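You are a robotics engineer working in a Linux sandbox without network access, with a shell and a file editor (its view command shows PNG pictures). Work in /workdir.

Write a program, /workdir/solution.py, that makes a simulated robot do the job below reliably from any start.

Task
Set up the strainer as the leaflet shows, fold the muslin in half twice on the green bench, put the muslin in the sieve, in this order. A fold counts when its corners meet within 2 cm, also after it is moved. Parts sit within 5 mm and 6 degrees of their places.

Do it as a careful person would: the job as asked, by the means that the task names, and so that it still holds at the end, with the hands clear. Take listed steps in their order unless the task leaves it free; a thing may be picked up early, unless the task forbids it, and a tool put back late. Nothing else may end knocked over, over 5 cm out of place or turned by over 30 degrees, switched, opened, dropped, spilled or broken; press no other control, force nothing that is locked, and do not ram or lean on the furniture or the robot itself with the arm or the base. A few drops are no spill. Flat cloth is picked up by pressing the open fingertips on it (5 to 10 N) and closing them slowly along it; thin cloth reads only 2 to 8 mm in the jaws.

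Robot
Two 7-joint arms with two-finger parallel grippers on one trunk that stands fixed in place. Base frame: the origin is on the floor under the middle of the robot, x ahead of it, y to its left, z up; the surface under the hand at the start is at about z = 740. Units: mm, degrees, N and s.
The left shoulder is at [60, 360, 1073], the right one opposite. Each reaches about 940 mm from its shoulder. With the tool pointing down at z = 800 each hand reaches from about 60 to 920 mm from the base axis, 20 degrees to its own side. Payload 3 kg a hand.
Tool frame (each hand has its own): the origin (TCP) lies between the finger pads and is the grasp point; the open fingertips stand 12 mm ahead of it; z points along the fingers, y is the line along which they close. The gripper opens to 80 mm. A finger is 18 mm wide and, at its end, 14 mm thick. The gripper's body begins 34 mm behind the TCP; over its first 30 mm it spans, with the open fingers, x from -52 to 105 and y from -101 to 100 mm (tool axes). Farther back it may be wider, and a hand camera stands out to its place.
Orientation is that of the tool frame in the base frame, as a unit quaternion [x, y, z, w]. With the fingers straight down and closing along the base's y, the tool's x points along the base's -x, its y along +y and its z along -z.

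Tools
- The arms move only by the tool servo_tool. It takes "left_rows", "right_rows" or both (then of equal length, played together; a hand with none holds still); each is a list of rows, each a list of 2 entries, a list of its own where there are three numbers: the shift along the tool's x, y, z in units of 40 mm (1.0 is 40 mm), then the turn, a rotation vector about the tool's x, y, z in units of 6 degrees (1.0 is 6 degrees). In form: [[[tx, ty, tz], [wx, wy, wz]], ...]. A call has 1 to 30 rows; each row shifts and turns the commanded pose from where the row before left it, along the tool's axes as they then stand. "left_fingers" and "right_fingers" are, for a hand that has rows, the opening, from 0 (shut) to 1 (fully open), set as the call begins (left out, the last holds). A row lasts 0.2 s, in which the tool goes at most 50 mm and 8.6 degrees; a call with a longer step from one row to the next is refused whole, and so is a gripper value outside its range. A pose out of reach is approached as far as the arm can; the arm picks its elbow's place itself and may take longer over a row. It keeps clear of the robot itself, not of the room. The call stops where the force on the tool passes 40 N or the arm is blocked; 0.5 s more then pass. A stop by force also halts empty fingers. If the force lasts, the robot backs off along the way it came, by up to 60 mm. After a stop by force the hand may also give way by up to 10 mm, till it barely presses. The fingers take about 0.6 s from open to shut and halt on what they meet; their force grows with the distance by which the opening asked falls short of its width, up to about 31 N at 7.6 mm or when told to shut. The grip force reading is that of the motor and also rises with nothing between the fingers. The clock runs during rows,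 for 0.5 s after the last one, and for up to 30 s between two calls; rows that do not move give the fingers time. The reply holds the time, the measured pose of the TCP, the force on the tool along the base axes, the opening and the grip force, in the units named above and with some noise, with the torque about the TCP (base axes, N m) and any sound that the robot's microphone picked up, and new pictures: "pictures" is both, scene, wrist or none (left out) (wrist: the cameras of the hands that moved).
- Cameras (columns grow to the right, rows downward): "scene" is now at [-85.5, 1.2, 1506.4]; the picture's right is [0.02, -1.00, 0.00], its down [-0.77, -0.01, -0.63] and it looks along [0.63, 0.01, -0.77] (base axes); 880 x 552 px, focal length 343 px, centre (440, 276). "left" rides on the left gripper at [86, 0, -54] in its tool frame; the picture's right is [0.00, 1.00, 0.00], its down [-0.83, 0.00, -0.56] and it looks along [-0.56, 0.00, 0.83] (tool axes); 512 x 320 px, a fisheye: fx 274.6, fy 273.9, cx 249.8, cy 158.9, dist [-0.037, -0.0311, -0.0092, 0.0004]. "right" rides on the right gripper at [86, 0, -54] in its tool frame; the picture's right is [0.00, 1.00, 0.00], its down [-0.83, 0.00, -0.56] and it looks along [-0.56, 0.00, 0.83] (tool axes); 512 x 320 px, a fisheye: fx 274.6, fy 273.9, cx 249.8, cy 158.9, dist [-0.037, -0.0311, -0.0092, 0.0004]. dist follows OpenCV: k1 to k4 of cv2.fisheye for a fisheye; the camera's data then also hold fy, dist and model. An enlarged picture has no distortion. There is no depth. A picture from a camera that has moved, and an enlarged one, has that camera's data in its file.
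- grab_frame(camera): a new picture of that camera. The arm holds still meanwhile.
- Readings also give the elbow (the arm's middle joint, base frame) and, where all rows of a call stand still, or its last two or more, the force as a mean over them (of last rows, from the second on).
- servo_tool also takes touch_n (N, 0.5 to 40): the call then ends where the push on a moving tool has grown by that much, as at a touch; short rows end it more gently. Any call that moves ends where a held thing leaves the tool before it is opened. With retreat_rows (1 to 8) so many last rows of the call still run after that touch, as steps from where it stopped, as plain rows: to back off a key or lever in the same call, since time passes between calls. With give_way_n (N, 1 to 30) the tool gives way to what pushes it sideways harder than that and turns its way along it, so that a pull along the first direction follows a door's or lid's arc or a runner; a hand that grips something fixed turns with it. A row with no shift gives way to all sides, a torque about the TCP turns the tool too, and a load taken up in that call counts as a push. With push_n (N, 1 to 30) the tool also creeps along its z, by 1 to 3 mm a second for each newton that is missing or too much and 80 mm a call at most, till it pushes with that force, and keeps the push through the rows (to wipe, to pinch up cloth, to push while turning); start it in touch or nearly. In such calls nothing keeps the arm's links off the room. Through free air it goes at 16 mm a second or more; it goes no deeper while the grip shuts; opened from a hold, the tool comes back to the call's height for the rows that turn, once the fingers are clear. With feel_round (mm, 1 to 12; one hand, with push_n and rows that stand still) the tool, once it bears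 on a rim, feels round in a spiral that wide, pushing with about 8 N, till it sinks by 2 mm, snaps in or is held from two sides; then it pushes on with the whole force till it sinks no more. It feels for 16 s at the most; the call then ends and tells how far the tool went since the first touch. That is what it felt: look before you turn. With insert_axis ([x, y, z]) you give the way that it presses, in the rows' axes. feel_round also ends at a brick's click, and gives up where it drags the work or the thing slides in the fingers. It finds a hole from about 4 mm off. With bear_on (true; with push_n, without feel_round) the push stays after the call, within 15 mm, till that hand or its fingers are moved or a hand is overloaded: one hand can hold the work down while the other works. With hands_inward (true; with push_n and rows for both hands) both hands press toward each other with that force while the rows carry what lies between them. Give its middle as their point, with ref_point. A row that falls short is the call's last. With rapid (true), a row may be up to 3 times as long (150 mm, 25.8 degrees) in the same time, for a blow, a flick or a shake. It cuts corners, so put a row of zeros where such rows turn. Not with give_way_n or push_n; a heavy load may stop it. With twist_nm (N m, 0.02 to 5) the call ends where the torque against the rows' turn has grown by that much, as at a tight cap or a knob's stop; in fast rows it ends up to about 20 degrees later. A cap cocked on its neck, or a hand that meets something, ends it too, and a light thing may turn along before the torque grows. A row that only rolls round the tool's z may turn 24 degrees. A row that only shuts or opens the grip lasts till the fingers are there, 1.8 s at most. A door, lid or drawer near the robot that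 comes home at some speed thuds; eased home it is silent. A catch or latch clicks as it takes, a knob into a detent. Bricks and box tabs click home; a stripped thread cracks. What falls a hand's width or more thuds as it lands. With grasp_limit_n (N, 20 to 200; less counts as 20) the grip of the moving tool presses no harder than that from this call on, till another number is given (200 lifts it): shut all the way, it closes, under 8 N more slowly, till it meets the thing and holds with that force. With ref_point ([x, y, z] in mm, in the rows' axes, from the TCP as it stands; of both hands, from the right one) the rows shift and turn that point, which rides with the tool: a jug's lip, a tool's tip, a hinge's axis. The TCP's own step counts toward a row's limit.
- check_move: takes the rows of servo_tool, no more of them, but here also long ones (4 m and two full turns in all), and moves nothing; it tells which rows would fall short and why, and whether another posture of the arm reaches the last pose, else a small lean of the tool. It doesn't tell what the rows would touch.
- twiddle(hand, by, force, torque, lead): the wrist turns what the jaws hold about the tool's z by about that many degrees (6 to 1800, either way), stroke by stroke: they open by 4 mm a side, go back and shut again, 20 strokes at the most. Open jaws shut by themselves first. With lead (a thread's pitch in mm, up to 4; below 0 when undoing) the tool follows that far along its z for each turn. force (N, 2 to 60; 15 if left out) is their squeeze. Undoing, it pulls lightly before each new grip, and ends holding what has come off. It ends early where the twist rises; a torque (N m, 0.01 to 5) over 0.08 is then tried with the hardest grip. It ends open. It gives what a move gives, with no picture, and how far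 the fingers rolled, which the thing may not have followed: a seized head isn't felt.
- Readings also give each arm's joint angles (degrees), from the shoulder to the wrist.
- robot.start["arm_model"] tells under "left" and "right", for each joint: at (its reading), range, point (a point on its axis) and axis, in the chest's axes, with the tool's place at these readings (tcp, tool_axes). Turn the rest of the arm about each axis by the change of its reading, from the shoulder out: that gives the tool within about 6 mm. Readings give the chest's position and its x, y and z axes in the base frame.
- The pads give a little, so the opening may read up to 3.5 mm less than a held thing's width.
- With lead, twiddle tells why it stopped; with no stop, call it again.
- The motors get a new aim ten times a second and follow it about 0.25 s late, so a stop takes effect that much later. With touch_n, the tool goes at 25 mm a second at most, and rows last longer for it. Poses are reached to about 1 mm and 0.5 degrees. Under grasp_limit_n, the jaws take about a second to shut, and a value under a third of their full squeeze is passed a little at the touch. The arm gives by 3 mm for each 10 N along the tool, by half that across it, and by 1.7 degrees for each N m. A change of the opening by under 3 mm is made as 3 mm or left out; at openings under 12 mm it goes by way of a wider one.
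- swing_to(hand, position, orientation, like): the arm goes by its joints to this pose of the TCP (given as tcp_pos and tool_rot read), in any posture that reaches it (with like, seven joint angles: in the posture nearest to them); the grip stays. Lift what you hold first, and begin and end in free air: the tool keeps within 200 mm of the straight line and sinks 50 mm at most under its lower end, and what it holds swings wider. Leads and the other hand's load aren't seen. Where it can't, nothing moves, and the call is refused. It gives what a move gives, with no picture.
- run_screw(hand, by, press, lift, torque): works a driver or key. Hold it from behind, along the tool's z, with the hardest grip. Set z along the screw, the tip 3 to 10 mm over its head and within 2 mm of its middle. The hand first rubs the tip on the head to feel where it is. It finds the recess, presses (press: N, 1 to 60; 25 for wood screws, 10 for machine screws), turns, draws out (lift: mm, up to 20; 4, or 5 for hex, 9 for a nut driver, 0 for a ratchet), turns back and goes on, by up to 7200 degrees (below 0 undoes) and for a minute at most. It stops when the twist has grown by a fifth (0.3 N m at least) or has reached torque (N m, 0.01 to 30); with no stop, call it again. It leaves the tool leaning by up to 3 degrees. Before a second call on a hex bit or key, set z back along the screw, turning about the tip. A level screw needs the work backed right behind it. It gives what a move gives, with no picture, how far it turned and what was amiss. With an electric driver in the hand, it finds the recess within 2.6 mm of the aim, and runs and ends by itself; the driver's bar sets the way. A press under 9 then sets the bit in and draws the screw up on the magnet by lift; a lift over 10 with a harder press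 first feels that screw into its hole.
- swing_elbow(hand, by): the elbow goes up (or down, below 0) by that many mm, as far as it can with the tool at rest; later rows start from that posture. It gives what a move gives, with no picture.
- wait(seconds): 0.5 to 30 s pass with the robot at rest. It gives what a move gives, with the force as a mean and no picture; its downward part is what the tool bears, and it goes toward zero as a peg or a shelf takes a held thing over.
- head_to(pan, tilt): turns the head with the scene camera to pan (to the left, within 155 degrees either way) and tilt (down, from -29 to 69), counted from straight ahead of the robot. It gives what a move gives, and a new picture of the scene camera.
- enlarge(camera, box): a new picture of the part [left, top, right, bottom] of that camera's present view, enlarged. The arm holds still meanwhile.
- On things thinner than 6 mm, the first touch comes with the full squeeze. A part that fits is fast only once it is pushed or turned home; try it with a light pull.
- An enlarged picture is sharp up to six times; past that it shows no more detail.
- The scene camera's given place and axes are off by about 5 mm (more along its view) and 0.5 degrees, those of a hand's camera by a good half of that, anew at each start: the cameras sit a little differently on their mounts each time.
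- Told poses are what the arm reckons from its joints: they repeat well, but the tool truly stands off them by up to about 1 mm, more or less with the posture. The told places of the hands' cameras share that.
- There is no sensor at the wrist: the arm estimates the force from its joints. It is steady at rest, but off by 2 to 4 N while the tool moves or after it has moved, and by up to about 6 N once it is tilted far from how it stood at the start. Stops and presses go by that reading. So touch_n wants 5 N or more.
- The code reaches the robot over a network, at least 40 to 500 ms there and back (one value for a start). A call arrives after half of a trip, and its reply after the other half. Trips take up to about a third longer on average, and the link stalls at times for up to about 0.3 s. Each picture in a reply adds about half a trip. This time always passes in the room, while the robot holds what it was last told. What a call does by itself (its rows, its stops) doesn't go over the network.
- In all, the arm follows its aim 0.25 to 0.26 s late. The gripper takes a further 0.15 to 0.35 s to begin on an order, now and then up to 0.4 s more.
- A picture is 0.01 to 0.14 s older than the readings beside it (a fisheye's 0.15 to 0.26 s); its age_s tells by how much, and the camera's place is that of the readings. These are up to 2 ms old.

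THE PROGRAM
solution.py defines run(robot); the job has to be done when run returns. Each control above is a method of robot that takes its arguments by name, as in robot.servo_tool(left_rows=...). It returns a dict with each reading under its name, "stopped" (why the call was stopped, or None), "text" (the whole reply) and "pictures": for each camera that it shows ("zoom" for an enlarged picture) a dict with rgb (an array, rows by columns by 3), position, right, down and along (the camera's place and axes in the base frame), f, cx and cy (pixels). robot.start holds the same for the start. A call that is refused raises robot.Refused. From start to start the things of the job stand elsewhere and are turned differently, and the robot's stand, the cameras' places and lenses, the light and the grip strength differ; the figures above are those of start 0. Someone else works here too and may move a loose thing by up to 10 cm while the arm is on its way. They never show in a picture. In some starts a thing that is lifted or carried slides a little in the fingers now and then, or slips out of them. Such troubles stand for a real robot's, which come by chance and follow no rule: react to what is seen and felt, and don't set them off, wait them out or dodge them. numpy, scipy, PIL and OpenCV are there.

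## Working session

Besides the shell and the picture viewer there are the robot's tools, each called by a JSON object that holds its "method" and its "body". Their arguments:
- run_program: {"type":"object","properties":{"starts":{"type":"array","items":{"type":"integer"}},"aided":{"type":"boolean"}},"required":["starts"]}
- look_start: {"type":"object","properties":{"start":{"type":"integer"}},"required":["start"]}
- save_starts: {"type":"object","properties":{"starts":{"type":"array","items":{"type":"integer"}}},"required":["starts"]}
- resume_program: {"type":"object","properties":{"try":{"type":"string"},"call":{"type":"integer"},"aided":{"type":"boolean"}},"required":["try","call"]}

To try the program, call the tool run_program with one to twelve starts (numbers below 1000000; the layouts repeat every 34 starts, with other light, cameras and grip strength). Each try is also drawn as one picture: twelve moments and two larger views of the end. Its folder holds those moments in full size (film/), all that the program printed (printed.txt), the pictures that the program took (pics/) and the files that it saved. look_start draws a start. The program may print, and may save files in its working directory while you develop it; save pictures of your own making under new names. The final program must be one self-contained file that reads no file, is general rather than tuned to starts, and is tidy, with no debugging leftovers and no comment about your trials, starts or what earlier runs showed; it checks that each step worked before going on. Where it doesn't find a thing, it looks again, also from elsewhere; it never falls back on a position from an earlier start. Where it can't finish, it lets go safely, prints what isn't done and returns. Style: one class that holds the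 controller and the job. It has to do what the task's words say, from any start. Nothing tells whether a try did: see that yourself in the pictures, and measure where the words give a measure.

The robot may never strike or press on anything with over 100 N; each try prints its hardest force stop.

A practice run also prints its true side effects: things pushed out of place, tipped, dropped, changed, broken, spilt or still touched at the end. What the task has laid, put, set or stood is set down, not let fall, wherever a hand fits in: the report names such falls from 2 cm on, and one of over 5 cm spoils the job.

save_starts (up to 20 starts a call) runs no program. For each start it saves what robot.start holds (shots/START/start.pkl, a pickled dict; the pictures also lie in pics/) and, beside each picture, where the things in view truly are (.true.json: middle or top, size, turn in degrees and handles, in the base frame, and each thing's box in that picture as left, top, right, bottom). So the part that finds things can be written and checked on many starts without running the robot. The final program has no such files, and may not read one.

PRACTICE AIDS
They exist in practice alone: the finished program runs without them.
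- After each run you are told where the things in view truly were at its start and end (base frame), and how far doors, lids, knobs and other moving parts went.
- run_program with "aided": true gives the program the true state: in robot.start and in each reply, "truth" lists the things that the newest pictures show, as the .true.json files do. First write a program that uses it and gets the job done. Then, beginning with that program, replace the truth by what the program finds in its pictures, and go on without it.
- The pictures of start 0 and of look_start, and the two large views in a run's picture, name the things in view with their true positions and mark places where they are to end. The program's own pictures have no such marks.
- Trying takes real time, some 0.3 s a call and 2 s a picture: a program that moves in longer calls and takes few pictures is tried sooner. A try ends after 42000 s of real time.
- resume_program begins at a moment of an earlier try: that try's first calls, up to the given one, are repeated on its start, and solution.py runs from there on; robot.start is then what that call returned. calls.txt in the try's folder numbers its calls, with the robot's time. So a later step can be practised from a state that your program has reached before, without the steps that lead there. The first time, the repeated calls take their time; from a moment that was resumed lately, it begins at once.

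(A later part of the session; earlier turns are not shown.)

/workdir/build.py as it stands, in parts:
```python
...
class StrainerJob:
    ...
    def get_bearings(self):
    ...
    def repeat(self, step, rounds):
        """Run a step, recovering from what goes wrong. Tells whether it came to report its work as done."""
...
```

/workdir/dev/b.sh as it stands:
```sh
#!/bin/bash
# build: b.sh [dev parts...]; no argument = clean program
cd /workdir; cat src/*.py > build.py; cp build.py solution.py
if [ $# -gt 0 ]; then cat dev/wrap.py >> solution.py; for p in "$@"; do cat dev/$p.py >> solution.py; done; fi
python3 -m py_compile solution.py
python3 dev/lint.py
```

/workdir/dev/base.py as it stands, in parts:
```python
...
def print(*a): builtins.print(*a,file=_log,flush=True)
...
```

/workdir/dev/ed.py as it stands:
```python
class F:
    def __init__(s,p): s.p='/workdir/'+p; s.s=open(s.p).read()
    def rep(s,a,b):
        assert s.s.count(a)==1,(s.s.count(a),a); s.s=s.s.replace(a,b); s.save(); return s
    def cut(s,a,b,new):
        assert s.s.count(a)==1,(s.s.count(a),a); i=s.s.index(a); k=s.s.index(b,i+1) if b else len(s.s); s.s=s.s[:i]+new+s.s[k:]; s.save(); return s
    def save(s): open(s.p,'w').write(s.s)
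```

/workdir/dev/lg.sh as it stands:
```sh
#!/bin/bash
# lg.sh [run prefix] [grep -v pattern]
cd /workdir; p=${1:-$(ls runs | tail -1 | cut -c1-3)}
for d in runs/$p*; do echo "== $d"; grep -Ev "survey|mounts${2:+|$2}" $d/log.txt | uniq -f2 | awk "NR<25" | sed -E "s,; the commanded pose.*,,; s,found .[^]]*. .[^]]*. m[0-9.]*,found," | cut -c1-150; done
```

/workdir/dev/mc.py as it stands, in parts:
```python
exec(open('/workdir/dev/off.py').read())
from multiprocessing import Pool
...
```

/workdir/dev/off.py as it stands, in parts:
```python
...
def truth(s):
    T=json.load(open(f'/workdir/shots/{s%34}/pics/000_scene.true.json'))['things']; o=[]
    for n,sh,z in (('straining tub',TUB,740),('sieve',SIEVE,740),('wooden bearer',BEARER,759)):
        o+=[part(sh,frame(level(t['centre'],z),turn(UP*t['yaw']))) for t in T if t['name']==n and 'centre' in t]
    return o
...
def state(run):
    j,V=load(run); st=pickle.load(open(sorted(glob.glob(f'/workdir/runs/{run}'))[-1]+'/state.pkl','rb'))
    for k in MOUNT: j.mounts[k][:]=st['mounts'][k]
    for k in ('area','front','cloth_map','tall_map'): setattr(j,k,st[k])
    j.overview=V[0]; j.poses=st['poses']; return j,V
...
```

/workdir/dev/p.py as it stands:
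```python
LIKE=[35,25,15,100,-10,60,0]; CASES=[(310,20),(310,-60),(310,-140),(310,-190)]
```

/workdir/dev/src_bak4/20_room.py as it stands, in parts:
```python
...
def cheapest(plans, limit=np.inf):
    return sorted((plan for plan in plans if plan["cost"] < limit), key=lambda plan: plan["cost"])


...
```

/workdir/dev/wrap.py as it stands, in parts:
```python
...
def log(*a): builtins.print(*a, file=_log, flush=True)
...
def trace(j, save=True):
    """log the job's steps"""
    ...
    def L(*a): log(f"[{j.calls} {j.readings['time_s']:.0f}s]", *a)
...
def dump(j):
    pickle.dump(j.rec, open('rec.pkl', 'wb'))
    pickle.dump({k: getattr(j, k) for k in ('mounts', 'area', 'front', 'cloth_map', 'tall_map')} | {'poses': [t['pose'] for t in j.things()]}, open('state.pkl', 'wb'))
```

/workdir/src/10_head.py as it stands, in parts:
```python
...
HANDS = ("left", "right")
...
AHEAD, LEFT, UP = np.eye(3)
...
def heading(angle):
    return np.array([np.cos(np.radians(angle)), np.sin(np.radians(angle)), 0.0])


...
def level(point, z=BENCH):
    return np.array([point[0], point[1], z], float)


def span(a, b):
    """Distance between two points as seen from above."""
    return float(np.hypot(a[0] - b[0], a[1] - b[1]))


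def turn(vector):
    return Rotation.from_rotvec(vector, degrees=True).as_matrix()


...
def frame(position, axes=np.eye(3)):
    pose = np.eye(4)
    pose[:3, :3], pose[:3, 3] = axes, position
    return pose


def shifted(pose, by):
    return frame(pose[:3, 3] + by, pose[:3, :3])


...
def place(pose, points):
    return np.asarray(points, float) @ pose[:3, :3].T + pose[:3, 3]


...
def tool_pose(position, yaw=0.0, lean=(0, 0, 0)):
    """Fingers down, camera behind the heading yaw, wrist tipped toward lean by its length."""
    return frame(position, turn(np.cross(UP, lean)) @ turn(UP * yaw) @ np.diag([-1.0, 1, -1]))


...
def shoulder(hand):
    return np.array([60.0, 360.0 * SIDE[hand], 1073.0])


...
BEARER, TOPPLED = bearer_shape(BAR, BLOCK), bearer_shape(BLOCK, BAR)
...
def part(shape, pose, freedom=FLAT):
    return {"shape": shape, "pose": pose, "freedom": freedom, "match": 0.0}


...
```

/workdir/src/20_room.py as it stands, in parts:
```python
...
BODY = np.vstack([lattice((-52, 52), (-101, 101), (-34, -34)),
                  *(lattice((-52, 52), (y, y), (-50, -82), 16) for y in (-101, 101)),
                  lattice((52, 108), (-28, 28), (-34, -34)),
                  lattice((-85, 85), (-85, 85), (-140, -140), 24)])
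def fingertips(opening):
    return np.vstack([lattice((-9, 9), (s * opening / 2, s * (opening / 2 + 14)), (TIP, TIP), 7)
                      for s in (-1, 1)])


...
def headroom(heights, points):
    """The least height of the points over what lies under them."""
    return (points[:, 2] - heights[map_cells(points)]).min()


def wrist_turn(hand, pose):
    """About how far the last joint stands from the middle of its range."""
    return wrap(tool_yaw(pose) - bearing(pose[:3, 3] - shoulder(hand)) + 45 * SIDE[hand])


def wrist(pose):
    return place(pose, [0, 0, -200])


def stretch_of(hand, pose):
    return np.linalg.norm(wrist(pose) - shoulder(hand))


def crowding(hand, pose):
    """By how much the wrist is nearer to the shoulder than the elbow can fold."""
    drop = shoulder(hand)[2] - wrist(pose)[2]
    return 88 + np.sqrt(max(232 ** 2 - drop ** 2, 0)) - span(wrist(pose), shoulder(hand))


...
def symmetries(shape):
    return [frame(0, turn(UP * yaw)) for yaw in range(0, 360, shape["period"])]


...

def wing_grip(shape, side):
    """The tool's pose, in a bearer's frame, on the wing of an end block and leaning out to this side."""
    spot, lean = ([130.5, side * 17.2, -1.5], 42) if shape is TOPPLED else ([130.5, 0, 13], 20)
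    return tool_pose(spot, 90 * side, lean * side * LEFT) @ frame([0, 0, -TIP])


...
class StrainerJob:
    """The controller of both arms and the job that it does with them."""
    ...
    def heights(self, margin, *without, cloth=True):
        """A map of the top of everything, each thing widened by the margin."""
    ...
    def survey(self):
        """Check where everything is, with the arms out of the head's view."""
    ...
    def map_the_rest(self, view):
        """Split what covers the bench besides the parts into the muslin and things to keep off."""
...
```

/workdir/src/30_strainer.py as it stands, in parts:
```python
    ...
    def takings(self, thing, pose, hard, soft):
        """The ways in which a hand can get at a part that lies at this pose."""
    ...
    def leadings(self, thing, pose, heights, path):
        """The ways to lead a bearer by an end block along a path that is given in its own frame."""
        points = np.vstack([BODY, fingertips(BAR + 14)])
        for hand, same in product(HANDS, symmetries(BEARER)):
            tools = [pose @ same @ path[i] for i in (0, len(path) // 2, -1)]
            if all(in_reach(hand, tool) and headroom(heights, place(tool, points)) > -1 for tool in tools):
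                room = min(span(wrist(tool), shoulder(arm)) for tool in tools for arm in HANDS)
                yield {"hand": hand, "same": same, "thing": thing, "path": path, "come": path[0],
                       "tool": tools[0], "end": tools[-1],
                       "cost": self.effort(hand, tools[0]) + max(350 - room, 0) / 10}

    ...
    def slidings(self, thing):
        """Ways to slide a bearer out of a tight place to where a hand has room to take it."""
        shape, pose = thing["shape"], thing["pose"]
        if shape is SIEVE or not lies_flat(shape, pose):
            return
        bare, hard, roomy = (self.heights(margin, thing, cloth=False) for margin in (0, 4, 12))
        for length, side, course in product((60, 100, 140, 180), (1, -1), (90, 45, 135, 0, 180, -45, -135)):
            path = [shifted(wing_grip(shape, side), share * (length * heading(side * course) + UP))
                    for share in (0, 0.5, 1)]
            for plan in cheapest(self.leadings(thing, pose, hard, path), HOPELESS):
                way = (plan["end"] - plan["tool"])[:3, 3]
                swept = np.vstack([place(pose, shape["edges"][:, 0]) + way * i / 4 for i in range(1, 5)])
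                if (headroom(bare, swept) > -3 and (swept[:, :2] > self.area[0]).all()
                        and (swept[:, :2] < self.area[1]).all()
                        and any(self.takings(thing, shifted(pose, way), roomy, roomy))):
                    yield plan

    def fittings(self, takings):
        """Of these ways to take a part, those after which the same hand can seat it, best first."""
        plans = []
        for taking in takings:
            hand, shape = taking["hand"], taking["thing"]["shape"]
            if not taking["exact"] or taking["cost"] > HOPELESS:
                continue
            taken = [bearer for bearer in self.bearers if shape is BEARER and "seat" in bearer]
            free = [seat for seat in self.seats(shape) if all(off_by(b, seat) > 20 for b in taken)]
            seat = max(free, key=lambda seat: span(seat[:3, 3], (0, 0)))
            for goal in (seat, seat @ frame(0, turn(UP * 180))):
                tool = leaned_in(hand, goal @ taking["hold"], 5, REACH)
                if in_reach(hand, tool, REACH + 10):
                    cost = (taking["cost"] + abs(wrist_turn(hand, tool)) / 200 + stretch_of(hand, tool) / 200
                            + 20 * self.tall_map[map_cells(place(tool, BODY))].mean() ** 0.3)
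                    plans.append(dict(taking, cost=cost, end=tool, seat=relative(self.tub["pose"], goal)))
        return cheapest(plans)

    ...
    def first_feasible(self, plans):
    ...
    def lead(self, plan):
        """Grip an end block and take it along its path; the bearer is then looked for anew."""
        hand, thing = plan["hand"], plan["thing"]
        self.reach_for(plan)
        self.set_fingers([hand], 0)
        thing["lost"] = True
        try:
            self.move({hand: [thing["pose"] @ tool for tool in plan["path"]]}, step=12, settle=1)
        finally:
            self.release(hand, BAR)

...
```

```bash
cd /workdir && cat > /tmp/t.py <<'E'
exec(open('/workdir/dev/off.py').read())
for run,p,yaw in (('114_start3018',(574,-528),101),('114_start3025',(583,-456),119),('114_start1043',(427,-394),105),('109_start1036',(382,-357),90)):
    s=int(run.split('start')[1]); j,V=state(run); T=truth(s)
    j.tub,j.sieve,j.bearers=T[0],T[1],T[2:]; j.map_the_rest(V[1])
    t=part(TOPPLED,frame(level(p,749),turn(UP*yaw))); j.bearers=[t]
    hard=j.heights(4,t,cloth=False)
    for side,same in product((1,-1),symmetries(BEARER)):
        tool=t['pose']@same@wing_grip(TOPPLED,side)
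        print(s,side,tool[:2,3].round(),round(headroom(hard,place(tool,BODY))),round(headroom(hard,place(tool,fingertips(32)))),[(h,round(crowding(h,tool)),round(stretch_of(h,tool)),round(wrist_turn(h,tool)),round(span(wrist(tool), shoulder(h) * [1, -1, 1]))) for h in HANDS])
E
python3 /tmp/t.py
```

```text
3018 1 [ 524. -405.] 7 1 [('left', -609, 874, -65, 340), ('right', -92, 379, 152, 858)]
3018 1 [ 624. -651.] -68 1 [('left', -958, 1218, 117, 744), ('right', -496, 763, -7, 1206)]
3018 -1 [ 574. -395.] -68 1 [('left', -726, 988, 112, 645), ('right', -397, 667, -30, 974)]
3018 -1 [ 574. -661.] 7 1 [('left', -866, 1127, -61, 503), ('right', -255, 530, 176, 1114)]
3025 1 [ 498. -354.] 7 1 [('left', -594, 859, -48, 326), ('right', -78, 367, 163, 842)]
3025 1 [ 668. -558.] -68 -74 [('left', -872, 1132, 130, 737), ('right', -489, 756, 2, 1120)]
3025 -1 [ 542. -330.] -68 1 [('left', -617, 882, 129, 606), ('right', -358, 629, -20, 865)]
3025 -1 [ 624. -582.] 7 1 [('left', -854, 1115, -47, 531), ('right', -283, 557, -174, 1102)]
1043 1 [ 369. -274.] 7 1 [('left', -445, 713, -56, 187), ('right', 61, 251, 135, 693)]
1043 1 [ 485. -514.] -60 1 [('left', -757, 1019, 124, 567), ('right', -319, 591, -10, 1006)]
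1043 -1 [ 418. -261.] -68 1 [('left', -514, 781, 120, 505), ('right', -257, 532, -45, 762)]
1043 -1 [ 436. -527.] 7 1 [('left', -706, 968, -53, 319), ('right', -71, 360, 174, 954)]
1036 1 [ 357. -226.] 7 1 [('left', -361, 631, -72, 211), ('right', 37, 269, 111, 609)]
1036 1 [ 407. -488.] -68 1 [('left', -726, 989, 113, 498), ('right', -250, 525, -25, 975)]
1036 -1 [ 407. -226.] -68 1 [('left', -511, 777, 104, 499), ('right', -251, 527, -66, 759)]
1036 -1 [ 357. -488.] 7 1 [('left', -615, 879, -64, 207), ('right', 41, 266, 158, 863)]
```

```bash
cd /workdir && python3 - <<'E'
exec(open('/workdir/dev/ed.py').read())
f=F('src/30_strainer.py')
f.cut('''        for length, side, course in product((60''','''            for plan in cheapest(self.leadings(thing, pose, hard''','''        grips = [wing_grip(shape, 1), wing_grip(shape, -1), NECK_GRIP]
        for length, grip, course in product((60, 100, 140, 180), grips, range(0, 360, 45)):
            path = [shifted(grip, share * (length * heading(course) + UP)) for share in (0, 0.5, 1)]
''').rep("lead a bearer by an end block along","lead a bearer by one end along").rep("Grip an end block and take it","Grip one end and take it")
F('src/20_room.py').rep('''def wing_grip(shape, side):''','''# The tool's pose, in a bearer's frame, on the end of the bar and leaning out over the block.
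NECK_GRIP = tool_pose([100, 0, 8], 0, 33 * AHEAD)


def wing_grip(shape, side):''')
E
dev/b.sh r2; OMP_NUM_THREADS=1 python3 dev/mc.py
```

```text
Counter({(2, True): 278, (0, False): 180, (1, True): 68, (3, True): 36, (2, False): 34, (-1, True): 4}) 0.5
(-1, True, 1032, array([ 736., -111.]), 75, array([272., -94.]), -30, 0.1)
(-1, True, 1043, array([ 427., -394.]), 105, array([170., -76.]), -122, 0.1)
(-1, True, 1036, array([ 382., -357.]), 90, array([ -97., -158.]), 143, 0.1)
(-1, True, 1032, array([ 736., -111.]), 75, array([272., -94.]), -30, 0.1)
```

{"method": "resume_program", "body": {"try": "114_start3066", "call": 53}}

```text
start 3066: the program ran to its end; ended at 456 s after 215 calls; force stops 0; side effects: none; picture: runs/115_start3066/film.png
truly, at the start (base frame, mm): straining tub middle [636.0, -352.0, 777.0], turned 82.0 degrees; wooden bearer middle [385.0, 365.0, 759.0], turned 94.0 degrees; wooden bearer middle [385.0, -21.0, 759.0], turned -96.0 degrees; wooden bearer middle [432.0, -399.0, 759.0], turned 93.0 degrees; sieve middle [568.0, 367.0, 758.0], turned -92.0 degrees; muslin middle [550.0, 25.0, 740.0], its own corners [[362.0, 165.0, 741.0], [409.0, -151.0, 741.0], [729.0, -111.0, 741.0], [678.0, 208.0, 741.0]], 100% lying open; green bench top [670.0, 0.0, 740.0], turned -90.0 degrees; sieve top [568.0, 367.0, 744.0], turned -92.0 degrees; leaflet middle [873.0, 77.0, 873.0], turned -80.0 degrees
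truly, at the end (base frame, mm): straining tub middle [635.0, -352.0, 777.0], turned 82.0 degrees; wooden bearer middle [709.0, -363.0, 814.0], turned 82.0 degrees; wooden bearer middle [635.0, -353.0, 814.0], turned -98.0 degrees; wooden bearer middle [561.0, -341.0, 814.0], turned -98.0 degrees; sieve middle [637.0, -352.0, 841.0], turned 172.0 degrees; muslin middle [550.0, 25.0, 740.0], its own corners [[362.0, 165.0, 741.0], [409.0, -151.0, 741.0], [729.0, -111.0, 741.0], [678.0, 208.0, 741.0]], 100% lying open; green bench top [670.0, 0.0, 740.0], turned -90.0 degrees; sieve top [637.0, -352.0, 827.0], turned 82.0 degrees
```

```bash
cd /workdir && dev/lg.sh 115
```

```text
== runs/115_start3066
[14 111s] hunt [ 743. -371.  759.]
[20 125s]   found [ 709.6 -361.9  813.8] [81.5  0.1 -0.1] m0.98
[21 125s] take r bearer 710 -362 814 g -62 0 
[47 163s] take r bearer 385 -21 759 g -62 0 
[72 200s] take r bearer 479 -393 759 g -130 12 [ 465. -477.]
[74 205s] PRINT Setback: the bearer is not where it was seen
[77 210s] hunt [ 479. -393.  759.]
[83 223s]   found TOPPLED [ 486.2 -391.9  749. ] [-86.2  -0.    0. ] m0.93
[84 223s] slide left [ 452.2 -263.4  756.4] [ 376.9 -197.6  757.4]
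[96 252s] EXTRA left hand out of reach, approached as far as the arm can row 1 (row 1: the arm would meet the other arm; short by 10.0 mm and 0.0 degr
[96 253s] PRINT Setback: an arm fell short of its goal
[97 253s] EXTRA left hand out of reach, approached as far as the arm can row 1 (row 1: the arm would meet the other arm; short by 18.0 mm and 0.0 degr
[100 266s] hunt [ 486. -392.  749.]
[106 278s]   found TOPPLED [ 409.8 -325.5  749. ] [-86.6  -0.    0. ] m0.96
[107 278s] take r bearer 410 -325 749 g -62 0 [ 440. -477.]
[128 317s] tip up right [ 465.2 -607.5  756.4] [ 412.5 -607.5  786.4]
[140 345s] hunt [ 442. -477.  749.]
[146 358s]   found [ 413.  -478.1  759. ] [-89.8   0.    0. ] m0.97
[147 358s] take r bearer 413 -478 759 g -62 0 
[169 388s] take l sieve 568 368 740 g 0 0 [515. 348.]
[188 415s] take r sieve 515 348 740 g 0 0 
[215 455s] DONE
```

{"method": "resume_program", "body": {"try": "114_start3018", "call": 49}}

```text
start 3018: the program ran to its end; ended at 513 s after 229 calls; force stops 0; side effects: none; picture: runs/116_start3018/film.png
truly, at the start (base frame, mm): straining tub middle [731.0, -450.0, 777.0], turned 94.0 degrees; wooden bearer middle [499.0, 218.0, 759.0], turned -85.0 degrees; wooden bearer middle [479.0, -177.0, 759.0], turned -94.0 degrees; wooden bearer middle [503.0, -528.0, 759.0], turned -66.0 degrees; sieve middle [684.0, 188.0, 758.0], turned -95.0 degrees; muslin middle [667.0, -97.0, 750.0], its own corners [[517.0, -2.0, 741.0], [574.0, -236.0, 741.0], [784.0, -193.0, 741.0], [759.0, 52.0, 741.0]], 57% lying open; green bench top [770.0, -100.0, 740.0], turned -90.0 degrees; sieve top [684.0, 188.0, 744.0], turned -95.0 degrees
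truly, at the end (base frame, mm): straining tub middle [731.0, -449.0, 777.0], turned 94.0 degrees; wooden bearer middle [805.0, -442.0, 814.0], turned -86.0 degrees; wooden bearer middle [731.0, -449.0, 814.0], turned -86.0 degrees; wooden bearer middle [657.0, -455.0, 814.0], turned 94.0 degrees; sieve middle [731.0, -450.0, 841.0], turned -86.0 degrees; muslin middle [667.0, -97.0, 750.0], its own corners [[517.0, -2.0, 741.0], [574.0, -236.0, 741.0], [784.0, -193.0, 741.0], [759.0, 52.0, 741.0]], 57% lying open; green bench top [770.0, -100.0, 740.0], turned -90.0 degrees; sieve top [731.0, -450.0, 827.0], turned 94.0 degrees
```

```bash
cd /workdir && dev/lg.sh 116
```

```text
== runs/116_start3018
[16 125s] hunt
[22 138s]   found [ 805.7 -445.1  813.7] [94.2  0.1 -2.1] m0.97
[23 138s] take r bearer 806 -445 814 g -62 0 [ 811. -706.]
[40 168s] take r bearer 800 -501 759 g -130 12 [ 611. -631.]
[42 174s] PRINT Setback: the bearer is not where it was seen
[45 180s] hunt [ 800. -501.  759.]
[51 194s]   found TOPPLED [ 730.3 -452.4  818.1] [-85.5  -0.1  40. ] m0.98
[52 194s] take r bearer 730 -452 818 g -100 20 [ 611. -281.]
[59 210s] STOP stopped in row 3 (right hand): the held thing left the tool
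[59 211s] PRINT Setback: stopped in row 3 (right hand): the held thing left the tool
[65 221s] take r bearer 726 -450 816 g -100 -12 [ 611. -281.]
[67 226s] PRINT Setback: the bearer is not where it was seen
[69 231s] hunt [ 726. -450.  816.]
[75 244s]   found TOPPLED [ 729.9 -451.   813.8] [-85.4  -0.1  -0.8] m0.99
[76 244s] take r bearer 730 -451 814 g -100 12 [ 611. -281.]
[98 282s] take r bearer 498 218 759 g -62 0 
[112 309s]   rub 2.0 [ 0.5 -0.9  3.6] [-0.3 -2.  -0. ]
[126 332s] take r bearer 811 -706 759 g -62 0 
[142 357s]   rub 2.0 [-0.5 -0.4 10.4] [ 0.  -0.  -0.4]
[155 377s] tip up right [ 480.5 -306.2  756.4] [ 480.5 -253.5  786.4]
[168 412s] hunt [ 612. -281.  749.]
[174 426s]   found [ 612.1 -253.   759. ] [-0.4 -0.   0. ] m0.96
[175 426s] take r bearer 612 -253 759 g -75 0 
[202 468s] take r sieve 683 187 740 g 0 0 
```

```bash
cd /workdir && python3 - <<'E'
exec(open('/workdir/dev/ed.py').read())
f=F('src/30_strainer.py')
f.cut('''        grips = [wing_grip(shape, 1), wing''','''    def fittings(''','''        plans, grips = [], [wing_grip(shape, 1), wing_grip(shape, -1), NECK_GRIP]
        for length, grip, course in product((60, 100, 140, 180), grips, range(0, 360, 30)):
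            path = [shifted(grip, share * (length * heading(course) + UP)) for share in (0, 0.5, 1)]
            plans += [dict(plan, cost=plan["cost"] + length / 40)
                      for plan in self.leadings(thing, pose, hard, path)]
        for plan in cheapest(plans):
            way = (plan["end"] - plan["tool"])[:3, 3]
            swept = np.vstack([place(pose, shape["edges"][:, 0]) + way * i / 4 for i in range(1, 5)])
            if (headroom(bare, swept) > -3 and (swept[:, :2] == np.clip(swept[:, :2], *self.area)).all()
                    and any(self.takings(thing, shifted(pose, way), roomy, roomy))):
                yield plan

''')
E
cat > dev/r10.py <<'E'
def run(robot):
    j=StrainerJob(robot); trace(j)
    try:
        j.get_bearings()
        for k in range(3):
            j.survey()
            t=min(j.bearers,key=lambda t:t['pose'][1,3])
            want=NECK_GRIP if k else wing_grip(t['shape'],1)
            plan=j.first_feasible(p for p in j.slidings(t) if np.allclose(p['come'][[0,2],3],want[[0,2],3]))
            if plan is None: j.L('no plan',k); continue
            j.repeat(lambda:j.lead(plan),1)
        j.survey(); j.L('DONE')
    except Exception: log(*[l for l in traceback.format_exc().splitlines() if "^" not in l][-3:])
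    finally: dump(j)
E
dev/b.sh r10
```

```text
(no output)
```

{"method": "run_program", "body": {"starts": [3066,1046], "aided": true}}

```text
start 3066: the program ran to its end; ended at 131 s after 68 calls; force stops 0; side effects: none; picture: runs/117_start3066/film.png
truly, at the start (base frame, mm): straining tub middle [636.0, -352.0, 777.0], turned 82.0 degrees; wooden bearer middle [385.0, 365.0, 759.0], turned 94.0 degrees; wooden bearer middle [385.0, -21.0, 759.0], turned -96.0 degrees; wooden bearer middle [432.0, -399.0, 759.0], turned 93.0 degrees; sieve middle [568.0, 367.0, 758.0], turned -92.0 degrees; muslin middle [550.0, 25.0, 740.0], its own corners [[362.0, 165.0, 741.0], [409.0, -151.0, 741.0], [729.0, -111.0, 741.0], [678.0, 208.0, 741.0]], 100% lying open; green bench top [670.0, 0.0, 740.0], turned -90.0 degrees; sieve top [568.0, 367.0, 744.0], turned -92.0 degrees; leaflet middle [873.0, 77.0, 873.0], turned -80.0 degrees
truly, at the end (base frame, mm): straining tub middle [636.0, -352.0, 777.0], turned 82.0 degrees; wooden bearer middle [385.0, 365.0, 759.0], turned 94.0 degrees; wooden bearer middle [385.0, -21.0, 759.0], turned -96.0 degrees; wooden bearer middle [402.0, -391.0, 759.0], turned 93.0 degrees; sieve middle [568.0, 367.0, 758.0], turned -92.0 degrees; muslin middle [550.0, 25.0, 740.0], its own corners [[362.0, 165.0, 741.0], [409.0, -151.0, 741.0], [729.0, -111.0, 741.0], [678.0, 208.0, 741.0]], 100% lying open; green bench top [670.0, 0.0, 740.0], turned -90.0 degrees; sieve top [568.0, 367.0, 744.0], turned -92.0 degrees

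start 1046: the program ran to its end; ended at 66 s after 35 calls; force stops 0; side effects: none; picture: runs/117_start1046/film.png
truly, at the start (base frame, mm): straining tub middle [731.0, -450.0, 777.0], turned 94.0 degrees; wooden bearer middle [499.0, 218.0, 759.0], turned -85.0 degrees; wooden bearer middle [479.0, -177.0, 759.0], turned -94.0 degrees; wooden bearer middle [503.0, -528.0, 759.0], turned -66.0 degrees; sieve middle [684.0, 188.0, 758.0], turned -95.0 degrees; muslin middle [667.0, -97.0, 750.0], its own corners [[517.0, -2.0, 741.0], [574.0, -236.0, 741.0], [784.0, -193.0, 741.0], [759.0, 52.0, 741.0]], 57% lying open; green bench top [770.0, -100.0, 740.0], turned -90.0 degrees; sieve top [684.0, 188.0, 744.0], turned -95.0 degrees
truly, at the end (base frame, mm): straining tub middle [731.0, -450.0, 777.0], turned 94.0 degrees; wooden bearer middle [499.0, 218.0, 759.0], turned -85.0 degrees; wooden bearer middle [479.0, -177.0, 759.0], turned -94.0 degrees; wooden bearer middle [480.0, -473.0, 759.0], turned -66.0 degrees; sieve middle [684.0, 188.0, 758.0], turned -95.0 degrees; muslin middle [667.0, -97.0, 750.0], its own corners [[517.0, -2.0, 741.0], [574.0, -236.0, 741.0], [784.0, -193.0, 741.0], [759.0, 52.0, 741.0]], 57% lying open; green bench top [770.0, -100.0, 740.0], turned -90.0 degrees; sieve top [684.0, 188.0, 744.0], turned -95.0 degrees
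```

```bash
cd /workdir && dev/lg.sh; dev/b.sh r2
```

```text
== runs/117_start1046
[15 26s] slide right [ 454.3 -406.4  783.3] [ 430.  -351.6  784.3]
[26 46s] hunt [ 503. -527.  759.]
[32 60s]   found [ 479.4 -472.2  759. ] [-65.8  -0.   -0. ] m0.98
[32 60s] no plan 1
[34 65s] no plan 2
[35 65s] DONE
== runs/117_start3066
[15 25s] slide right [ 428.6 -268.4  783.2] [ 425.4 -208.5  784.2]
[26 47s] hunt [ 433. -398.  759.]
[32 61s]   found [ 428.4 -337.7  759. ] [-86.9  -0.    0. ] m0.94
[33 61s] slide right [ 422.9 -237.9  767. ] [ 363.  -241.2  768. ]
[44 82s] hunt [ 428. -337.  759.]
[50 95s]   found [ 368.8 -340.6  759. ] [-86.7  -0.    0. ] m0.97
[51 95s] slide right [ 363.  -240.8  767. ] [ 396.  -290.9  768. ]
[62 117s] hunt [ 368. -340.  759.]
[68 131s]   found [ 402.3 -391.2  759. ] [93.2 -0.  -0. ] m0.93
[68 131s] DONE
```

{"method": "resume_program", "body": {"try": "114_start3066", "call": 53}}

```text
start 3066: the program ran to its end; ended at 492 s after 239 calls; force stops 0; side effects: none; picture: runs/118_start3066/film.png
truly, at the start (base frame, mm): straining tub middle [636.0, -352.0, 777.0], turned 82.0 degrees; wooden bearer middle [385.0, 365.0, 759.0], turned 94.0 degrees; wooden bearer middle [385.0, -21.0, 759.0], turned -96.0 degrees; wooden bearer middle [432.0, -399.0, 759.0], turned 93.0 degrees; sieve middle [568.0, 367.0, 758.0], turned -92.0 degrees; muslin middle [550.0, 25.0, 740.0], its own corners [[362.0, 165.0, 741.0], [409.0, -151.0, 741.0], [729.0, -111.0, 741.0], [678.0, 208.0, 741.0]], 100% lying open; green bench top [670.0, 0.0, 740.0], turned -90.0 degrees; sieve top [568.0, 367.0, 744.0], turned -92.0 degrees; leaflet middle [873.0, 77.0, 873.0], turned -80.0 degrees
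truly, at the end (base frame, mm): straining tub middle [636.0, -352.0, 777.0], turned 82.0 degrees; wooden bearer middle [710.0, -364.0, 814.0], turned 82.0 degrees; wooden bearer middle [636.0, -352.0, 814.0], turned -98.0 degrees; wooden bearer middle [562.0, -342.0, 814.0], turned 81.0 degrees; sieve middle [638.0, -353.0, 841.0], turned 172.0 degrees; muslin middle [549.0, 25.0, 740.0], its own corners [[362.0, 165.0, 741.0], [408.0, -148.0, 741.0], [727.0, -112.0, 741.0], [678.0, 208.0, 741.0]], 100% lying open; green bench top [670.0, 0.0, 740.0], turned -90.0 degrees; sieve top [638.0, -353.0, 827.0], turned 82.0 degrees
```

```bash
cd /workdir && dev/lg.sh
```

```text
== runs/118_start3066
[14 111s] hunt [ 743. -371.  759.]
[20 124s]   found [ 709.7 -361.9  814.1] [81.6  0.1  0. ] m0.99
[21 124s] take r bearer 710 -362 814 g -62 0 
[45 161s] take r bearer 385 -21 759 g -62 0 
[62 189s]   rub 2.0 [0.6 0.6 4.8] [ 0.1 -2.3  0.4]
[75 208s] take r bearer 479 -393 759 g -130 12 [ 465. -477.]
[77 214s] PRINT Setback: the bearer is not where it was seen
[80 218s] hunt [ 479. -393.  759.]
[86 231s]   found TOPPLED [ 486. -392.  749.] [-86.1  -0.    0. ] m0.90
[87 231s] slide right [ 452.  -263.5  756.4] [ 373.9 -147.3  757.4]
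[98 259s] hunt [ 484. -393.  749.]
[104 272s]   found TOPPLED [ 406.3 -276.4  749. ] [-86.1  -0.    0. ] m0.96
[105 272s] take r bearer 406 -276 749 g -62 12 [ 440. -477.]
[118 290s] STOP stopped in row 10 (right hand): the held thing left the tool
[118 293s] PRINT Setback: stopped in row 10 (right hand): the held thing left the tool
[122 300s] hunt [ 440. -477.  776.]
[128 313s]   found TOPPLED [ 429.2 -452.4  749. ] [-88.5  -0.    0. ] m0.92
[129 313s] take r bearer 429 -452 749 g -75 0 [ 440. -477.]
[148 338s] tip up right [ 466.5 -610.   756.4] [ 413.8 -609.4  786.4]
[160 366s] hunt [ 443. -478.  749.]
[166 380s]   found [ 412.9 -478.   759. ] [89.8  0.  -0. ] m0.97
[167 380s] take r bearer 413 -478 759 g -62 0 
[190 411s] take l sieve 568 368 740 g 0 0 [515. 348.]
[202 426s]   held [-1.1  0.5 26.9] [ 0.  -0.   0.1]
```

```bash
cd /workdir && dev/b.sh full
```

```text
(no output)
```

{"method": "run_program", "body": {"starts": [4080,4081,4082,4083,4084,4085,4086,4087,4088,4089,4090,4091]}}

```text
start 4080: the program ran to its end; ended at 501 s after 271 calls; force stops 0; side effects: none; picture: runs/119_start4080/film.png
truly, at the start (base frame, mm): straining tub middle [554.0, -413.0, 777.0], turned 18.0 degrees; wooden bearer middle [400.0, 216.0, 759.0], turned -91.0 degrees; wooden bearer middle [351.0, -52.0, 759.0], turned -86.0 degrees; wooden bearer middle [363.0, -492.0, 759.0], turned 87.0 degrees; sieve middle [610.0, 241.0, 758.0], turned -105.0 degrees; muslin middle [567.0, -97.0, 750.0], its own corners [[417.0, -2.0, 741.0], [474.0, -237.0, 741.0], [684.0, -193.0, 741.0], [659.0, 52.0, 741.0]], 57% lying open; green bench top [670.0, -100.0, 740.0], turned -90.0 degrees; sieve top [610.0, 241.0, 744.0], turned -105.0 degrees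; leaflet middle [851.0, -154.0, 873.0], turned -95.0 degrees
truly, at the end (base frame, mm): straining tub middle [553.0, -414.0, 777.0], turned 18.0 degrees; wooden bearer middle [553.0, -414.0, 814.0], turned -162.0 degrees; wooden bearer middle [575.0, -485.0, 814.0], turned -162.0 degrees; wooden bearer middle [532.0, -342.0, 814.0], turned 18.0 degrees; sieve middle [555.0, -415.0, 841.0], turned -162.0 degrees; muslin middle [537.0, -433.0, 831.0], its own corners [[480.0, -520.0, 830.0], [485.0, -523.0, 829.0], [481.0, -522.0, 829.0], [481.0, -524.0, 828.0]], 28% lying open; green bench top [670.0, -100.0, 740.0], turned -90.0 degrees; sieve top [555.0, -415.0, 827.0], turned 18.0 degrees

start 4081: the program ran to its end; ended at 428 s after 225 calls; force stops 0; side effects: none; picture: runs/119_start4081/film.png
truly, at the start (base frame, mm): straining tub middle [766.0, -485.0, 777.0], turned -72.0 degrees; wooden bearer middle [467.0, 252.0, 759.0], turned -91.0 degrees; wooden bearer middle [476.0, -67.0, 759.0], turned -88.0 degrees; wooden bearer middle [515.0, -384.0, 759.0], turned -90.0 degrees; sieve middle [691.0, 249.0, 758.0], turned 43.0 degrees; muslin middle [678.0, -109.0, 740.0], its own corners [[482.0, 24.0, 741.0], [545.0, -293.0, 741.0], [863.0, -237.0, 741.0], [800.0, 80.0, 741.0]], 100% lying open; green bench top [770.0, -100.0, 740.0], turned -90.0 degrees; sieve top [691.0, 249.0, 744.0], turned 43.0 degrees
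truly, at the end (base frame, mm): straining tub middle [766.0, -486.0, 777.0], turned -71.0 degrees; wooden bearer middle [837.0, -462.0, 814.0], turned -71.0 degrees; wooden bearer middle [695.0, -511.0, 814.0], turned 109.0 degrees; wooden bearer middle [766.0, -486.0, 814.0], turned -71.0 degrees; sieve middle [766.0, -487.0, 841.0], turned 19.0 degrees; muslin middle [749.0, -492.0, 831.0], its own corners [[694.0, -579.0, 831.0], [694.0, -578.0, 830.0], [697.0, -592.0, 829.0], [701.0, -585.0, 828.0]], 28% lying open; green bench top [770.0, -100.0, 740.0], turned -90.0 degrees; sieve top [766.0, -487.0, 827.0], turned -71.0 degrees

start 4082: the program ran to its end; ended at 722 s after 361 calls; force stops 0; side effects: none; picture: runs/119_start4082/film.png
truly, at the start (base frame, mm): straining tub middle [615.0, -385.0, 777.0], turned -19.0 degrees; wooden bearer middle [444.0, 285.0, 759.0], turned 95.0 degrees; wooden bearer middle [385.0, -25.0, 759.0], turned -93.0 degrees; wooden bearer middle [391.0, -322.0, 759.0], turned -92.0 degrees; sieve middle [636.0, 266.0, 758.0], turned -85.0 degrees; muslin middle [579.0, -69.0, 740.0], its own corners [[400.0, 84.0, 741.0], [427.0, -238.0, 741.0], [750.0, -217.0, 741.0], [722.0, 105.0, 741.0]], 100% lying open; green bench top [670.0, -50.0, 740.0], turned -90.0 degrees; sieve top [636.0, 266.0, 744.0], turned -85.0 degrees; leaflet middle [887.0, -76.0, 873.0], turned -91.0 degrees
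truly, at the end (base frame, mm): straining tub middle [615.0, -383.0, 777.0], turned -18.0 degrees; wooden bearer middle [593.0, -455.0, 814.0], turned -18.0 degrees; wooden bearer middle [615.0, -383.0, 814.0], turned 162.0 degrees; wooden bearer middle [638.0, -312.0, 814.0], turned -18.0 degrees; sieve middle [616.0, -384.0, 841.0], turned -108.0 degrees; muslin middle [627.0, -403.0, 831.0], its own corners [[664.0, -503.0, 830.0], [666.0, -499.0, 829.0], [660.0, -498.0, 829.0], [655.0, -496.0, 828.0]], 27% lying open; green bench top [670.0, -50.0, 740.0], turned -90.0 degrees; sieve top [616.0, -384.0, 827.0], turned -18.0 degrees

start 4083: the program ran to its end; ended at 491 s after 275 calls; force stops 0; side effects: none; picture: runs/119_start4083/film.png
truly, at the start (base frame, mm): straining tub middle [687.0, -312.0, 777.0], turned 0.0 degrees; wooden bearer middle [439.0, 432.0, 759.0], turned 92.0 degrees; wooden bearer middle [394.0, 100.0, 759.0], turned -91.0 degrees; wooden bearer middle [468.0, -277.0, 759.0], turned -117.0 degrees; sieve middle [609.0, 371.0, 758.0], turned 2.0 degrees; muslin middle [617.0, 53.0, 750.0], its own corners [[467.0, 148.0, 741.0], [524.0, -87.0, 741.0], [734.0, -44.0, 741.0], [709.0, 202.0, 741.0]], 57% lying open; green bench top [720.0, 50.0, 740.0], turned -90.0 degrees; sieve top [609.0, 371.0, 744.0], turned 2.0 degrees
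truly, at the end (base frame, mm): straining tub middle [691.0, -316.0, 777.0], turned 1.0 degrees; wooden bearer middle [691.0, -241.0, 814.0], turned -179.0 degrees; wooden bearer middle [692.0, -316.0, 814.0], turned -179.0 degrees; wooden bearer middle [692.0, -391.0, 814.0], turned -180.0 degrees; sieve middle [695.0, -318.0, 841.0], turned -90.0 degrees; muslin middle [705.0, -336.0, 831.0], its own corners [[764.0, -423.0, 830.0], [770.0, -420.0, 830.0], [768.0, -419.0, 829.0], [768.0, -420.0, 828.0]], 28% lying open; green bench top [720.0, 50.0, 740.0], turned -90.0 degrees; sieve top [695.0, -318.0, 827.0], turned 0.0 degrees

start 4084: the program ran to its end; ended at 633 s after 311 calls; force stops 0; side effects: none; picture: runs/119_start4084/film.png
truly, at the start (base frame, mm): straining tub middle [641.0, -323.0, 777.0], turned -108.0 degrees; wooden bearer middle [436.0, 335.0, 759.0], turned -83.0 degrees; wooden bearer middle [413.0, 21.0, 759.0], turned -98.0 degrees; wooden bearer middle [433.0, -307.0, 759.0], turned 92.0 degrees; sieve middle [644.0, 361.0, 758.0], turned 53.0 degrees; muslin middle [664.0, 7.0, 740.0], its own corners [[470.0, 142.0, 741.0], [529.0, -175.0, 741.0], [847.0, -123.0, 741.0], [788.0, 195.0, 741.0]], 100% lying open; green bench top [720.0, 0.0, 740.0], turned -90.0 degrees; sieve top [644.0, 361.0, 744.0], turned 53.0 degrees
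truly, at the end (base frame, mm): straining tub middle [642.0, -323.0, 777.0], turned -108.0 degrees; wooden bearer middle [571.0, -300.0, 814.0], turned -109.0 degrees; wooden bearer middle [713.0, -347.0, 814.0], turned -109.0 degrees; wooden bearer middle [642.0, -323.0, 814.0], turned -109.0 degrees; sieve middle [642.0, -323.0, 841.0], turned -19.0 degrees; muslin middle [654.0, -347.0, 831.0], its own corners [[684.0, -446.0, 830.0], [687.0, -443.0, 829.0], [684.0, -445.0, 829.0], [684.0, -443.0, 828.0]], 27% lying open; green bench top [720.0, 0.0, 740.0], turned -90.0 degrees; sieve top [642.0, -323.0, 827.0], turned -109.0 degrees

start 4085: the program ran to its end; ended at 465 s after 238 calls; force stops 0; side effects: none; picture: runs/119_start4085/film.png
truly, at the start (base frame, mm): straining tub middle [643.0, -455.0, 777.0], turned -106.0 degrees; wooden bearer middle [400.0, 319.0, 759.0], turned 88.0 degrees; wooden bearer middle [382.0, -30.0, 759.0], turned -93.0 degrees; wooden bearer middle [427.0, -324.0, 759.0], turned -79.0 degrees; sieve middle [583.0, 252.0, 758.0], turned 167.0 degrees; muslin middle [567.0, -47.0, 750.0], its own corners [[417.0, 48.0, 741.0], [474.0, -187.0, 741.0], [684.0, -143.0, 741.0], [659.0, 102.0, 741.0]], 57% lying open; green bench top [670.0, -50.0, 740.0], turned -90.0 degrees; sieve top [583.0, 252.0, 744.0], turned 167.0 degrees
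truly, at the end (base frame, mm): straining tub middle [643.0, -456.0, 777.0], turned -106.0 degrees; wooden bearer middle [571.0, -436.0, 814.0], turned 74.0 degrees; wooden bearer middle [715.0, -477.0, 814.0], turned -106.0 degrees; wooden bearer middle [644.0, -455.0, 814.0], turned 74.0 degrees; sieve middle [644.0, -456.0, 841.0], turned 164.0 degrees; muslin middle [659.0, -478.0, 831.0], its own corners [[693.0, -572.0, 830.0], [698.0, -571.0, 829.0], [696.0, -572.0, 828.0], [694.0, -574.0, 828.0]], 27% lying open; green bench top [670.0, -50.0, 740.0], turned -90.0 degrees; sieve top [644.0, -456.0, 827.0], turned -106.0 degrees

start 4086: the program ran to its end; ended at 441 s after 247 calls; force stops 0; side effects: none; picture: runs/119_start4086/film.png
truly, at the start (base frame, mm): straining tub middle [636.0, -352.0, 777.0], turned 82.0 degrees; wooden bearer middle [385.0, 365.0, 759.0], turned 94.0 degrees; wooden bearer middle [385.0, -21.0, 759.0], turned -96.0 degrees; wooden bearer middle [432.0, -399.0, 759.0], turned 93.0 degrees; sieve middle [568.0, 367.0, 758.0], turned -92.0 degrees; muslin middle [550.0, 25.0, 740.0], its own corners [[362.0, 165.0, 741.0], [409.0, -151.0, 741.0], [729.0, -111.0, 741.0], [678.0, 208.0, 741.0]], 100% lying open; green bench top [670.0, 0.0, 740.0], turned -90.0 degrees; sieve top [568.0, 367.0, 744.0], turned -92.0 degrees; leaflet middle [873.0, 77.0, 873.0], turned -80.0 degrees
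truly, at the end (base frame, mm): straining tub middle [636.0, -352.0, 777.0], turned 81.0 degrees; wooden bearer middle [710.0, -364.0, 814.0], turned 81.0 degrees; wooden bearer middle [562.0, -341.0, 814.0], turned -99.0 degrees; wooden bearer middle [636.0, -352.0, 814.0], turned 81.0 degrees; sieve middle [638.0, -352.0, 841.0], turned 171.0 degrees; muslin middle [642.0, -373.0, 831.0], its own corners [[698.0, -466.0, 829.0], [698.0, -463.0, 829.0], [688.0, -461.0, 828.0], [684.0, -460.0, 828.0]], 27% lying open; green bench top [670.0, 0.0, 740.0], turned -90.0 degrees; sieve top [638.0, -352.0, 827.0], turned 81.0 degrees

start 4087: the program ran to its end; ended at 507 s after 258 calls; force stops 0; side effects: none; picture: runs/119_start4087/film.png
truly, at the start (base frame, mm): straining tub middle [584.0, -418.0, 777.0], turned 122.0 degrees; wooden bearer middle [442.0, 334.0, 759.0], turned -94.0 degrees; wooden bearer middle [443.0, -80.0, 759.0], turned -87.0 degrees; wooden bearer middle [623.0, -196.0, 759.0], turned -1.0 degrees; sieve middle [603.0, 349.0, 758.0], turned -90.0 degrees; muslin middle [617.0, 3.0, 750.0], its own corners [[467.0, 98.0, 741.0], [524.0, -137.0, 741.0], [734.0, -94.0, 741.0], [709.0, 152.0, 741.0]], 57% lying open; green bench top [720.0, 0.0, 740.0], turned -90.0 degrees; sieve top [603.0, 349.0, 744.0], turned -90.0 degrees
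truly, at the end (base frame, mm): straining tub middle [585.0, -417.0, 777.0], turned 122.0 degrees; wooden bearer middle [585.0, -417.0, 814.0], turned 122.0 degrees; wooden bearer middle [649.0, -377.0, 814.0], turned 122.0 degrees; wooden bearer middle [522.0, -458.0, 814.0], turned 122.0 degrees; sieve middle [586.0, -417.0, 841.0], turned -57.0 degrees; muslin middle [578.0, -439.0, 831.0], its own corners [[540.0, -535.0, 832.0], [545.0, -539.0, 832.0], [543.0, -537.0, 828.0], [540.0, -537.0, 828.0]], 28% lying open; green bench top [720.0, 0.0, 740.0], turned -90.0 degrees; sieve top [586.0, -417.0, 827.0], turned 123.0 degrees

start 4088: the program ran to its end; ended at 561 s after 291 calls; force stops 0; side effects: none; picture: runs/119_start4088/film.png
truly, at the start (base frame, mm): straining tub middle [562.0, -428.0, 777.0], turned 161.0 degrees; wooden bearer middle [338.0, 210.0, 759.0], turned -85.0 degrees; wooden bearer middle [321.0, -109.0, 759.0], turned -78.0 degrees; wooden bearer middle [312.0, -434.0, 759.0], turned -88.0 degrees; sieve middle [558.0, 233.0, 758.0], turned 116.0 degrees; muslin middle [573.0, -99.0, 740.0], its own corners [[391.0, 51.0, 741.0], [423.0, -270.0, 741.0], [745.0, -245.0, 741.0], [713.0, 77.0, 741.0]], 100% lying open; green bench top [620.0, -100.0, 740.0], turned -90.0 degrees; sieve top [558.0, 233.0, 744.0], turned 116.0 degrees; leaflet middle [853.0, -67.0, 873.0], turned -92.0 degrees
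truly, at the end (base frame, mm): straining tub middle [561.0, -430.0, 777.0], turned 160.0 degrees; wooden bearer middle [562.0, -430.0, 814.0], turned 160.0 degrees; wooden bearer middle [537.0, -501.0, 814.0], turned 160.0 degrees; wooden bearer middle [587.0, -360.0, 814.0], turned -20.0 degrees; sieve middle [564.0, -432.0, 841.0], turned -20.0 degrees; muslin middle [539.0, -439.0, 831.0], its own corners [[444.0, -463.0, 830.0], [441.0, -468.0, 829.0], [439.0, -466.0, 828.0], [440.0, -463.0, 828.0]], 28% lying open; green bench top [620.0, -100.0, 740.0], turned -90.0 degrees; sieve top [564.0, -432.0, 827.0], turned 160.0 degrees

start 4089: the program ran to its end; ended at 688 s after 415 calls; force stops 0; side effects: none; picture: runs/119_start4089/film.png
truly, at the start (base frame, mm): straining tub middle [756.0, -397.0, 777.0], turned 119.0 degrees; wooden bearer middle [452.0, 373.0, 759.0], turned -70.0 degrees; wooden bearer middle [436.0, -8.0, 759.0], turned -96.0 degrees; wooden bearer middle [499.0, -254.0, 759.0], turned -92.0 degrees; sieve middle [667.0, 384.0, 758.0], turned -167.0 degrees; muslin middle [635.0, -10.0, 740.0], its own corners [[459.0, 146.0, 741.0], [479.0, -173.0, 741.0], [802.0, -161.0, 741.0], [781.0, 162.0, 741.0]], 100% lying open; green bench top [720.0, 0.0, 740.0], turned -90.0 degrees; sieve top [667.0, 384.0, 744.0], turned -167.0 degrees; leaflet middle [926.0, 12.0, 873.0], turned -91.0 degrees
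truly, at the end (base frame, mm): straining tub middle [816.0, -494.0, 777.0], turned 145.0 degrees; wooden bearer middle [772.0, -555.0, 814.0], turned 144.0 degrees; wooden bearer middle [858.0, -433.0, 814.0], turned 145.0 degrees; wooden bearer middle [815.0, -493.0, 814.0], turned 145.0 degrees; sieve middle [816.0, -496.0, 841.0], turned -126.0 degrees; muslin middle [803.0, -512.0, 832.0], its own corners [[811.0, -615.0, 830.0], [814.0, -613.0, 830.0], [820.0, -621.0, 829.0], [817.0, -616.0, 828.0]], 28% lying open; green bench top [720.0, 0.0, 740.0], turned -90.0 degrees; sieve top [816.0, -496.0, 827.0], turned 144.0 degrees

start 4090: the program ran to its end; ended at 630 s after 300 calls; force stops 0; side effects: none; picture: runs/119_start4090/film.png
truly, at the start (base frame, mm): straining tub middle [751.0, -448.0, 777.0], turned 117.0 degrees; wooden bearer middle [489.0, 422.0, 759.0], turned 81.0 degrees; wooden bearer middle [438.0, -4.0, 759.0], turned -91.0 degrees; wooden bearer middle [518.0, -384.0, 759.0], turned 81.0 degrees; sieve middle [687.0, 338.0, 758.0], turned 10.0 degrees; muslin middle [667.0, 3.0, 750.0], its own corners [[517.0, 98.0, 741.0], [574.0, -136.0, 741.0], [784.0, -93.0, 741.0], [759.0, 152.0, 741.0]], 57% lying open; green bench top [770.0, 0.0, 740.0], turned -90.0 degrees; sieve top [687.0, 338.0, 744.0], turned 10.0 degrees
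truly, at the end (base frame, mm): straining tub middle [753.0, -446.0, 777.0], turned 117.0 degrees; wooden bearer middle [686.0, -479.0, 814.0], turned -63.0 degrees; wooden bearer middle [820.0, -412.0, 814.0], turned 117.0 degrees; wooden bearer middle [752.0, -446.0, 814.0], turned -63.0 degrees; sieve middle [753.0, -447.0, 841.0], turned 27.0 degrees; muslin middle [777.0, -430.0, 836.0], its own corners [[877.0, -466.0, 828.0], [873.0, -469.0, 828.0], [876.0, -471.0, 829.0], [861.0, -481.0, 830.0]], 27% lying open; green bench top [770.0, 0.0, 740.0], turned -90.0 degrees; sieve top [753.0, -447.0, 827.0], turned 117.0 degrees

start 4091: the program ran to its end; ended at 515 s after 255 calls; force stops 0; side effects: none; picture: runs/119_start4091/film.png
truly, at the start (base frame, mm): straining tub middle [671.0, -499.0, 777.0], turned 38.0 degrees; wooden bearer middle [419.0, 245.0, 759.0], turned -92.0 degrees; wooden bearer middle [439.0, -148.0, 759.0], turned -85.0 degrees; wooden bearer middle [391.0, -390.0, 759.0], turned -91.0 degrees; sieve middle [612.0, 247.0, 758.0], turned -8.0 degrees; muslin middle [617.0, -97.0, 750.0], its own corners [[467.0, -2.0, 741.0], [524.0, -236.0, 741.0], [734.0, -193.0, 741.0], [709.0, 52.0, 741.0]], 57% lying open; green bench top [720.0, -100.0, 740.0], turned -90.0 degrees; sieve top [612.0, 247.0, 744.0], turned -8.0 degrees
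truly, at the end (base frame, mm): straining tub middle [671.0, -499.0, 777.0], turned 38.0 degrees; wooden bearer middle [624.0, -440.0, 814.0], turned -141.0 degrees; wooden bearer middle [670.0, -499.0, 814.0], turned -142.0 degrees; wooden bearer middle [717.0, -558.0, 814.0], turned -142.0 degrees; sieve middle [673.0, -499.0, 841.0], turned -141.0 degrees; muslin middle [662.0, -526.0, 831.0], its own corners [[641.0, -623.0, 831.0], [642.0, -625.0, 830.0], [642.0, -628.0, 829.0], [642.0, -628.0, 828.0]], 28% lying open; green bench top [720.0, -100.0, 740.0], turned -90.0 degrees; sieve top [673.0, -499.0, 827.0], turned 39.0 degrees
```

```bash
cd /workdir && cat > dev/sb.sh <<'E'
#!/bin/bash
cd /workdir; p=${1:-$(ls runs | tail -1 | cut -c1-3)}
for d in runs/$p*; do echo "${d##*start}: $(cat $d/log.txt $d/printed.txt 2>/dev/null | grep -E "Setback|Not done|While|Error|slide|tip up" | sed -E 's/^\[([0-9]+) [0-9]+s\]/\1/; s/PRINT //; s/Setback: //; s/stopped in row [0-9]+ //; s/; the commanded.*//; s/ \(the readings.*//; s/(tip up|slide).*/\1/; s/the muslin is not in the jaws as it should be/pinch/; s/.(right|left) hand.: the held thing left the tool/DROP/' | head -12 | tr '\n' ';')"; done
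E
chmod +x dev/sb.sh; dev/sb.sh
```

```text
4080: 74 an arm fell short of its goal;
4081: 
4082: 94 the bearer is not where it was seen;138 DROP;160 an arm fell short of its goal;161 While setting a part down: an arm fell short of its goal;
4083: 
4084: 48 DROP;211 pinch;
4085: 
4086: 
4087: 
4088: 72 DROP;
4089: 197 the tub is not where it was seen;
4090: 24 DROP;
4091: 106 the tub is not where it was seen;
```

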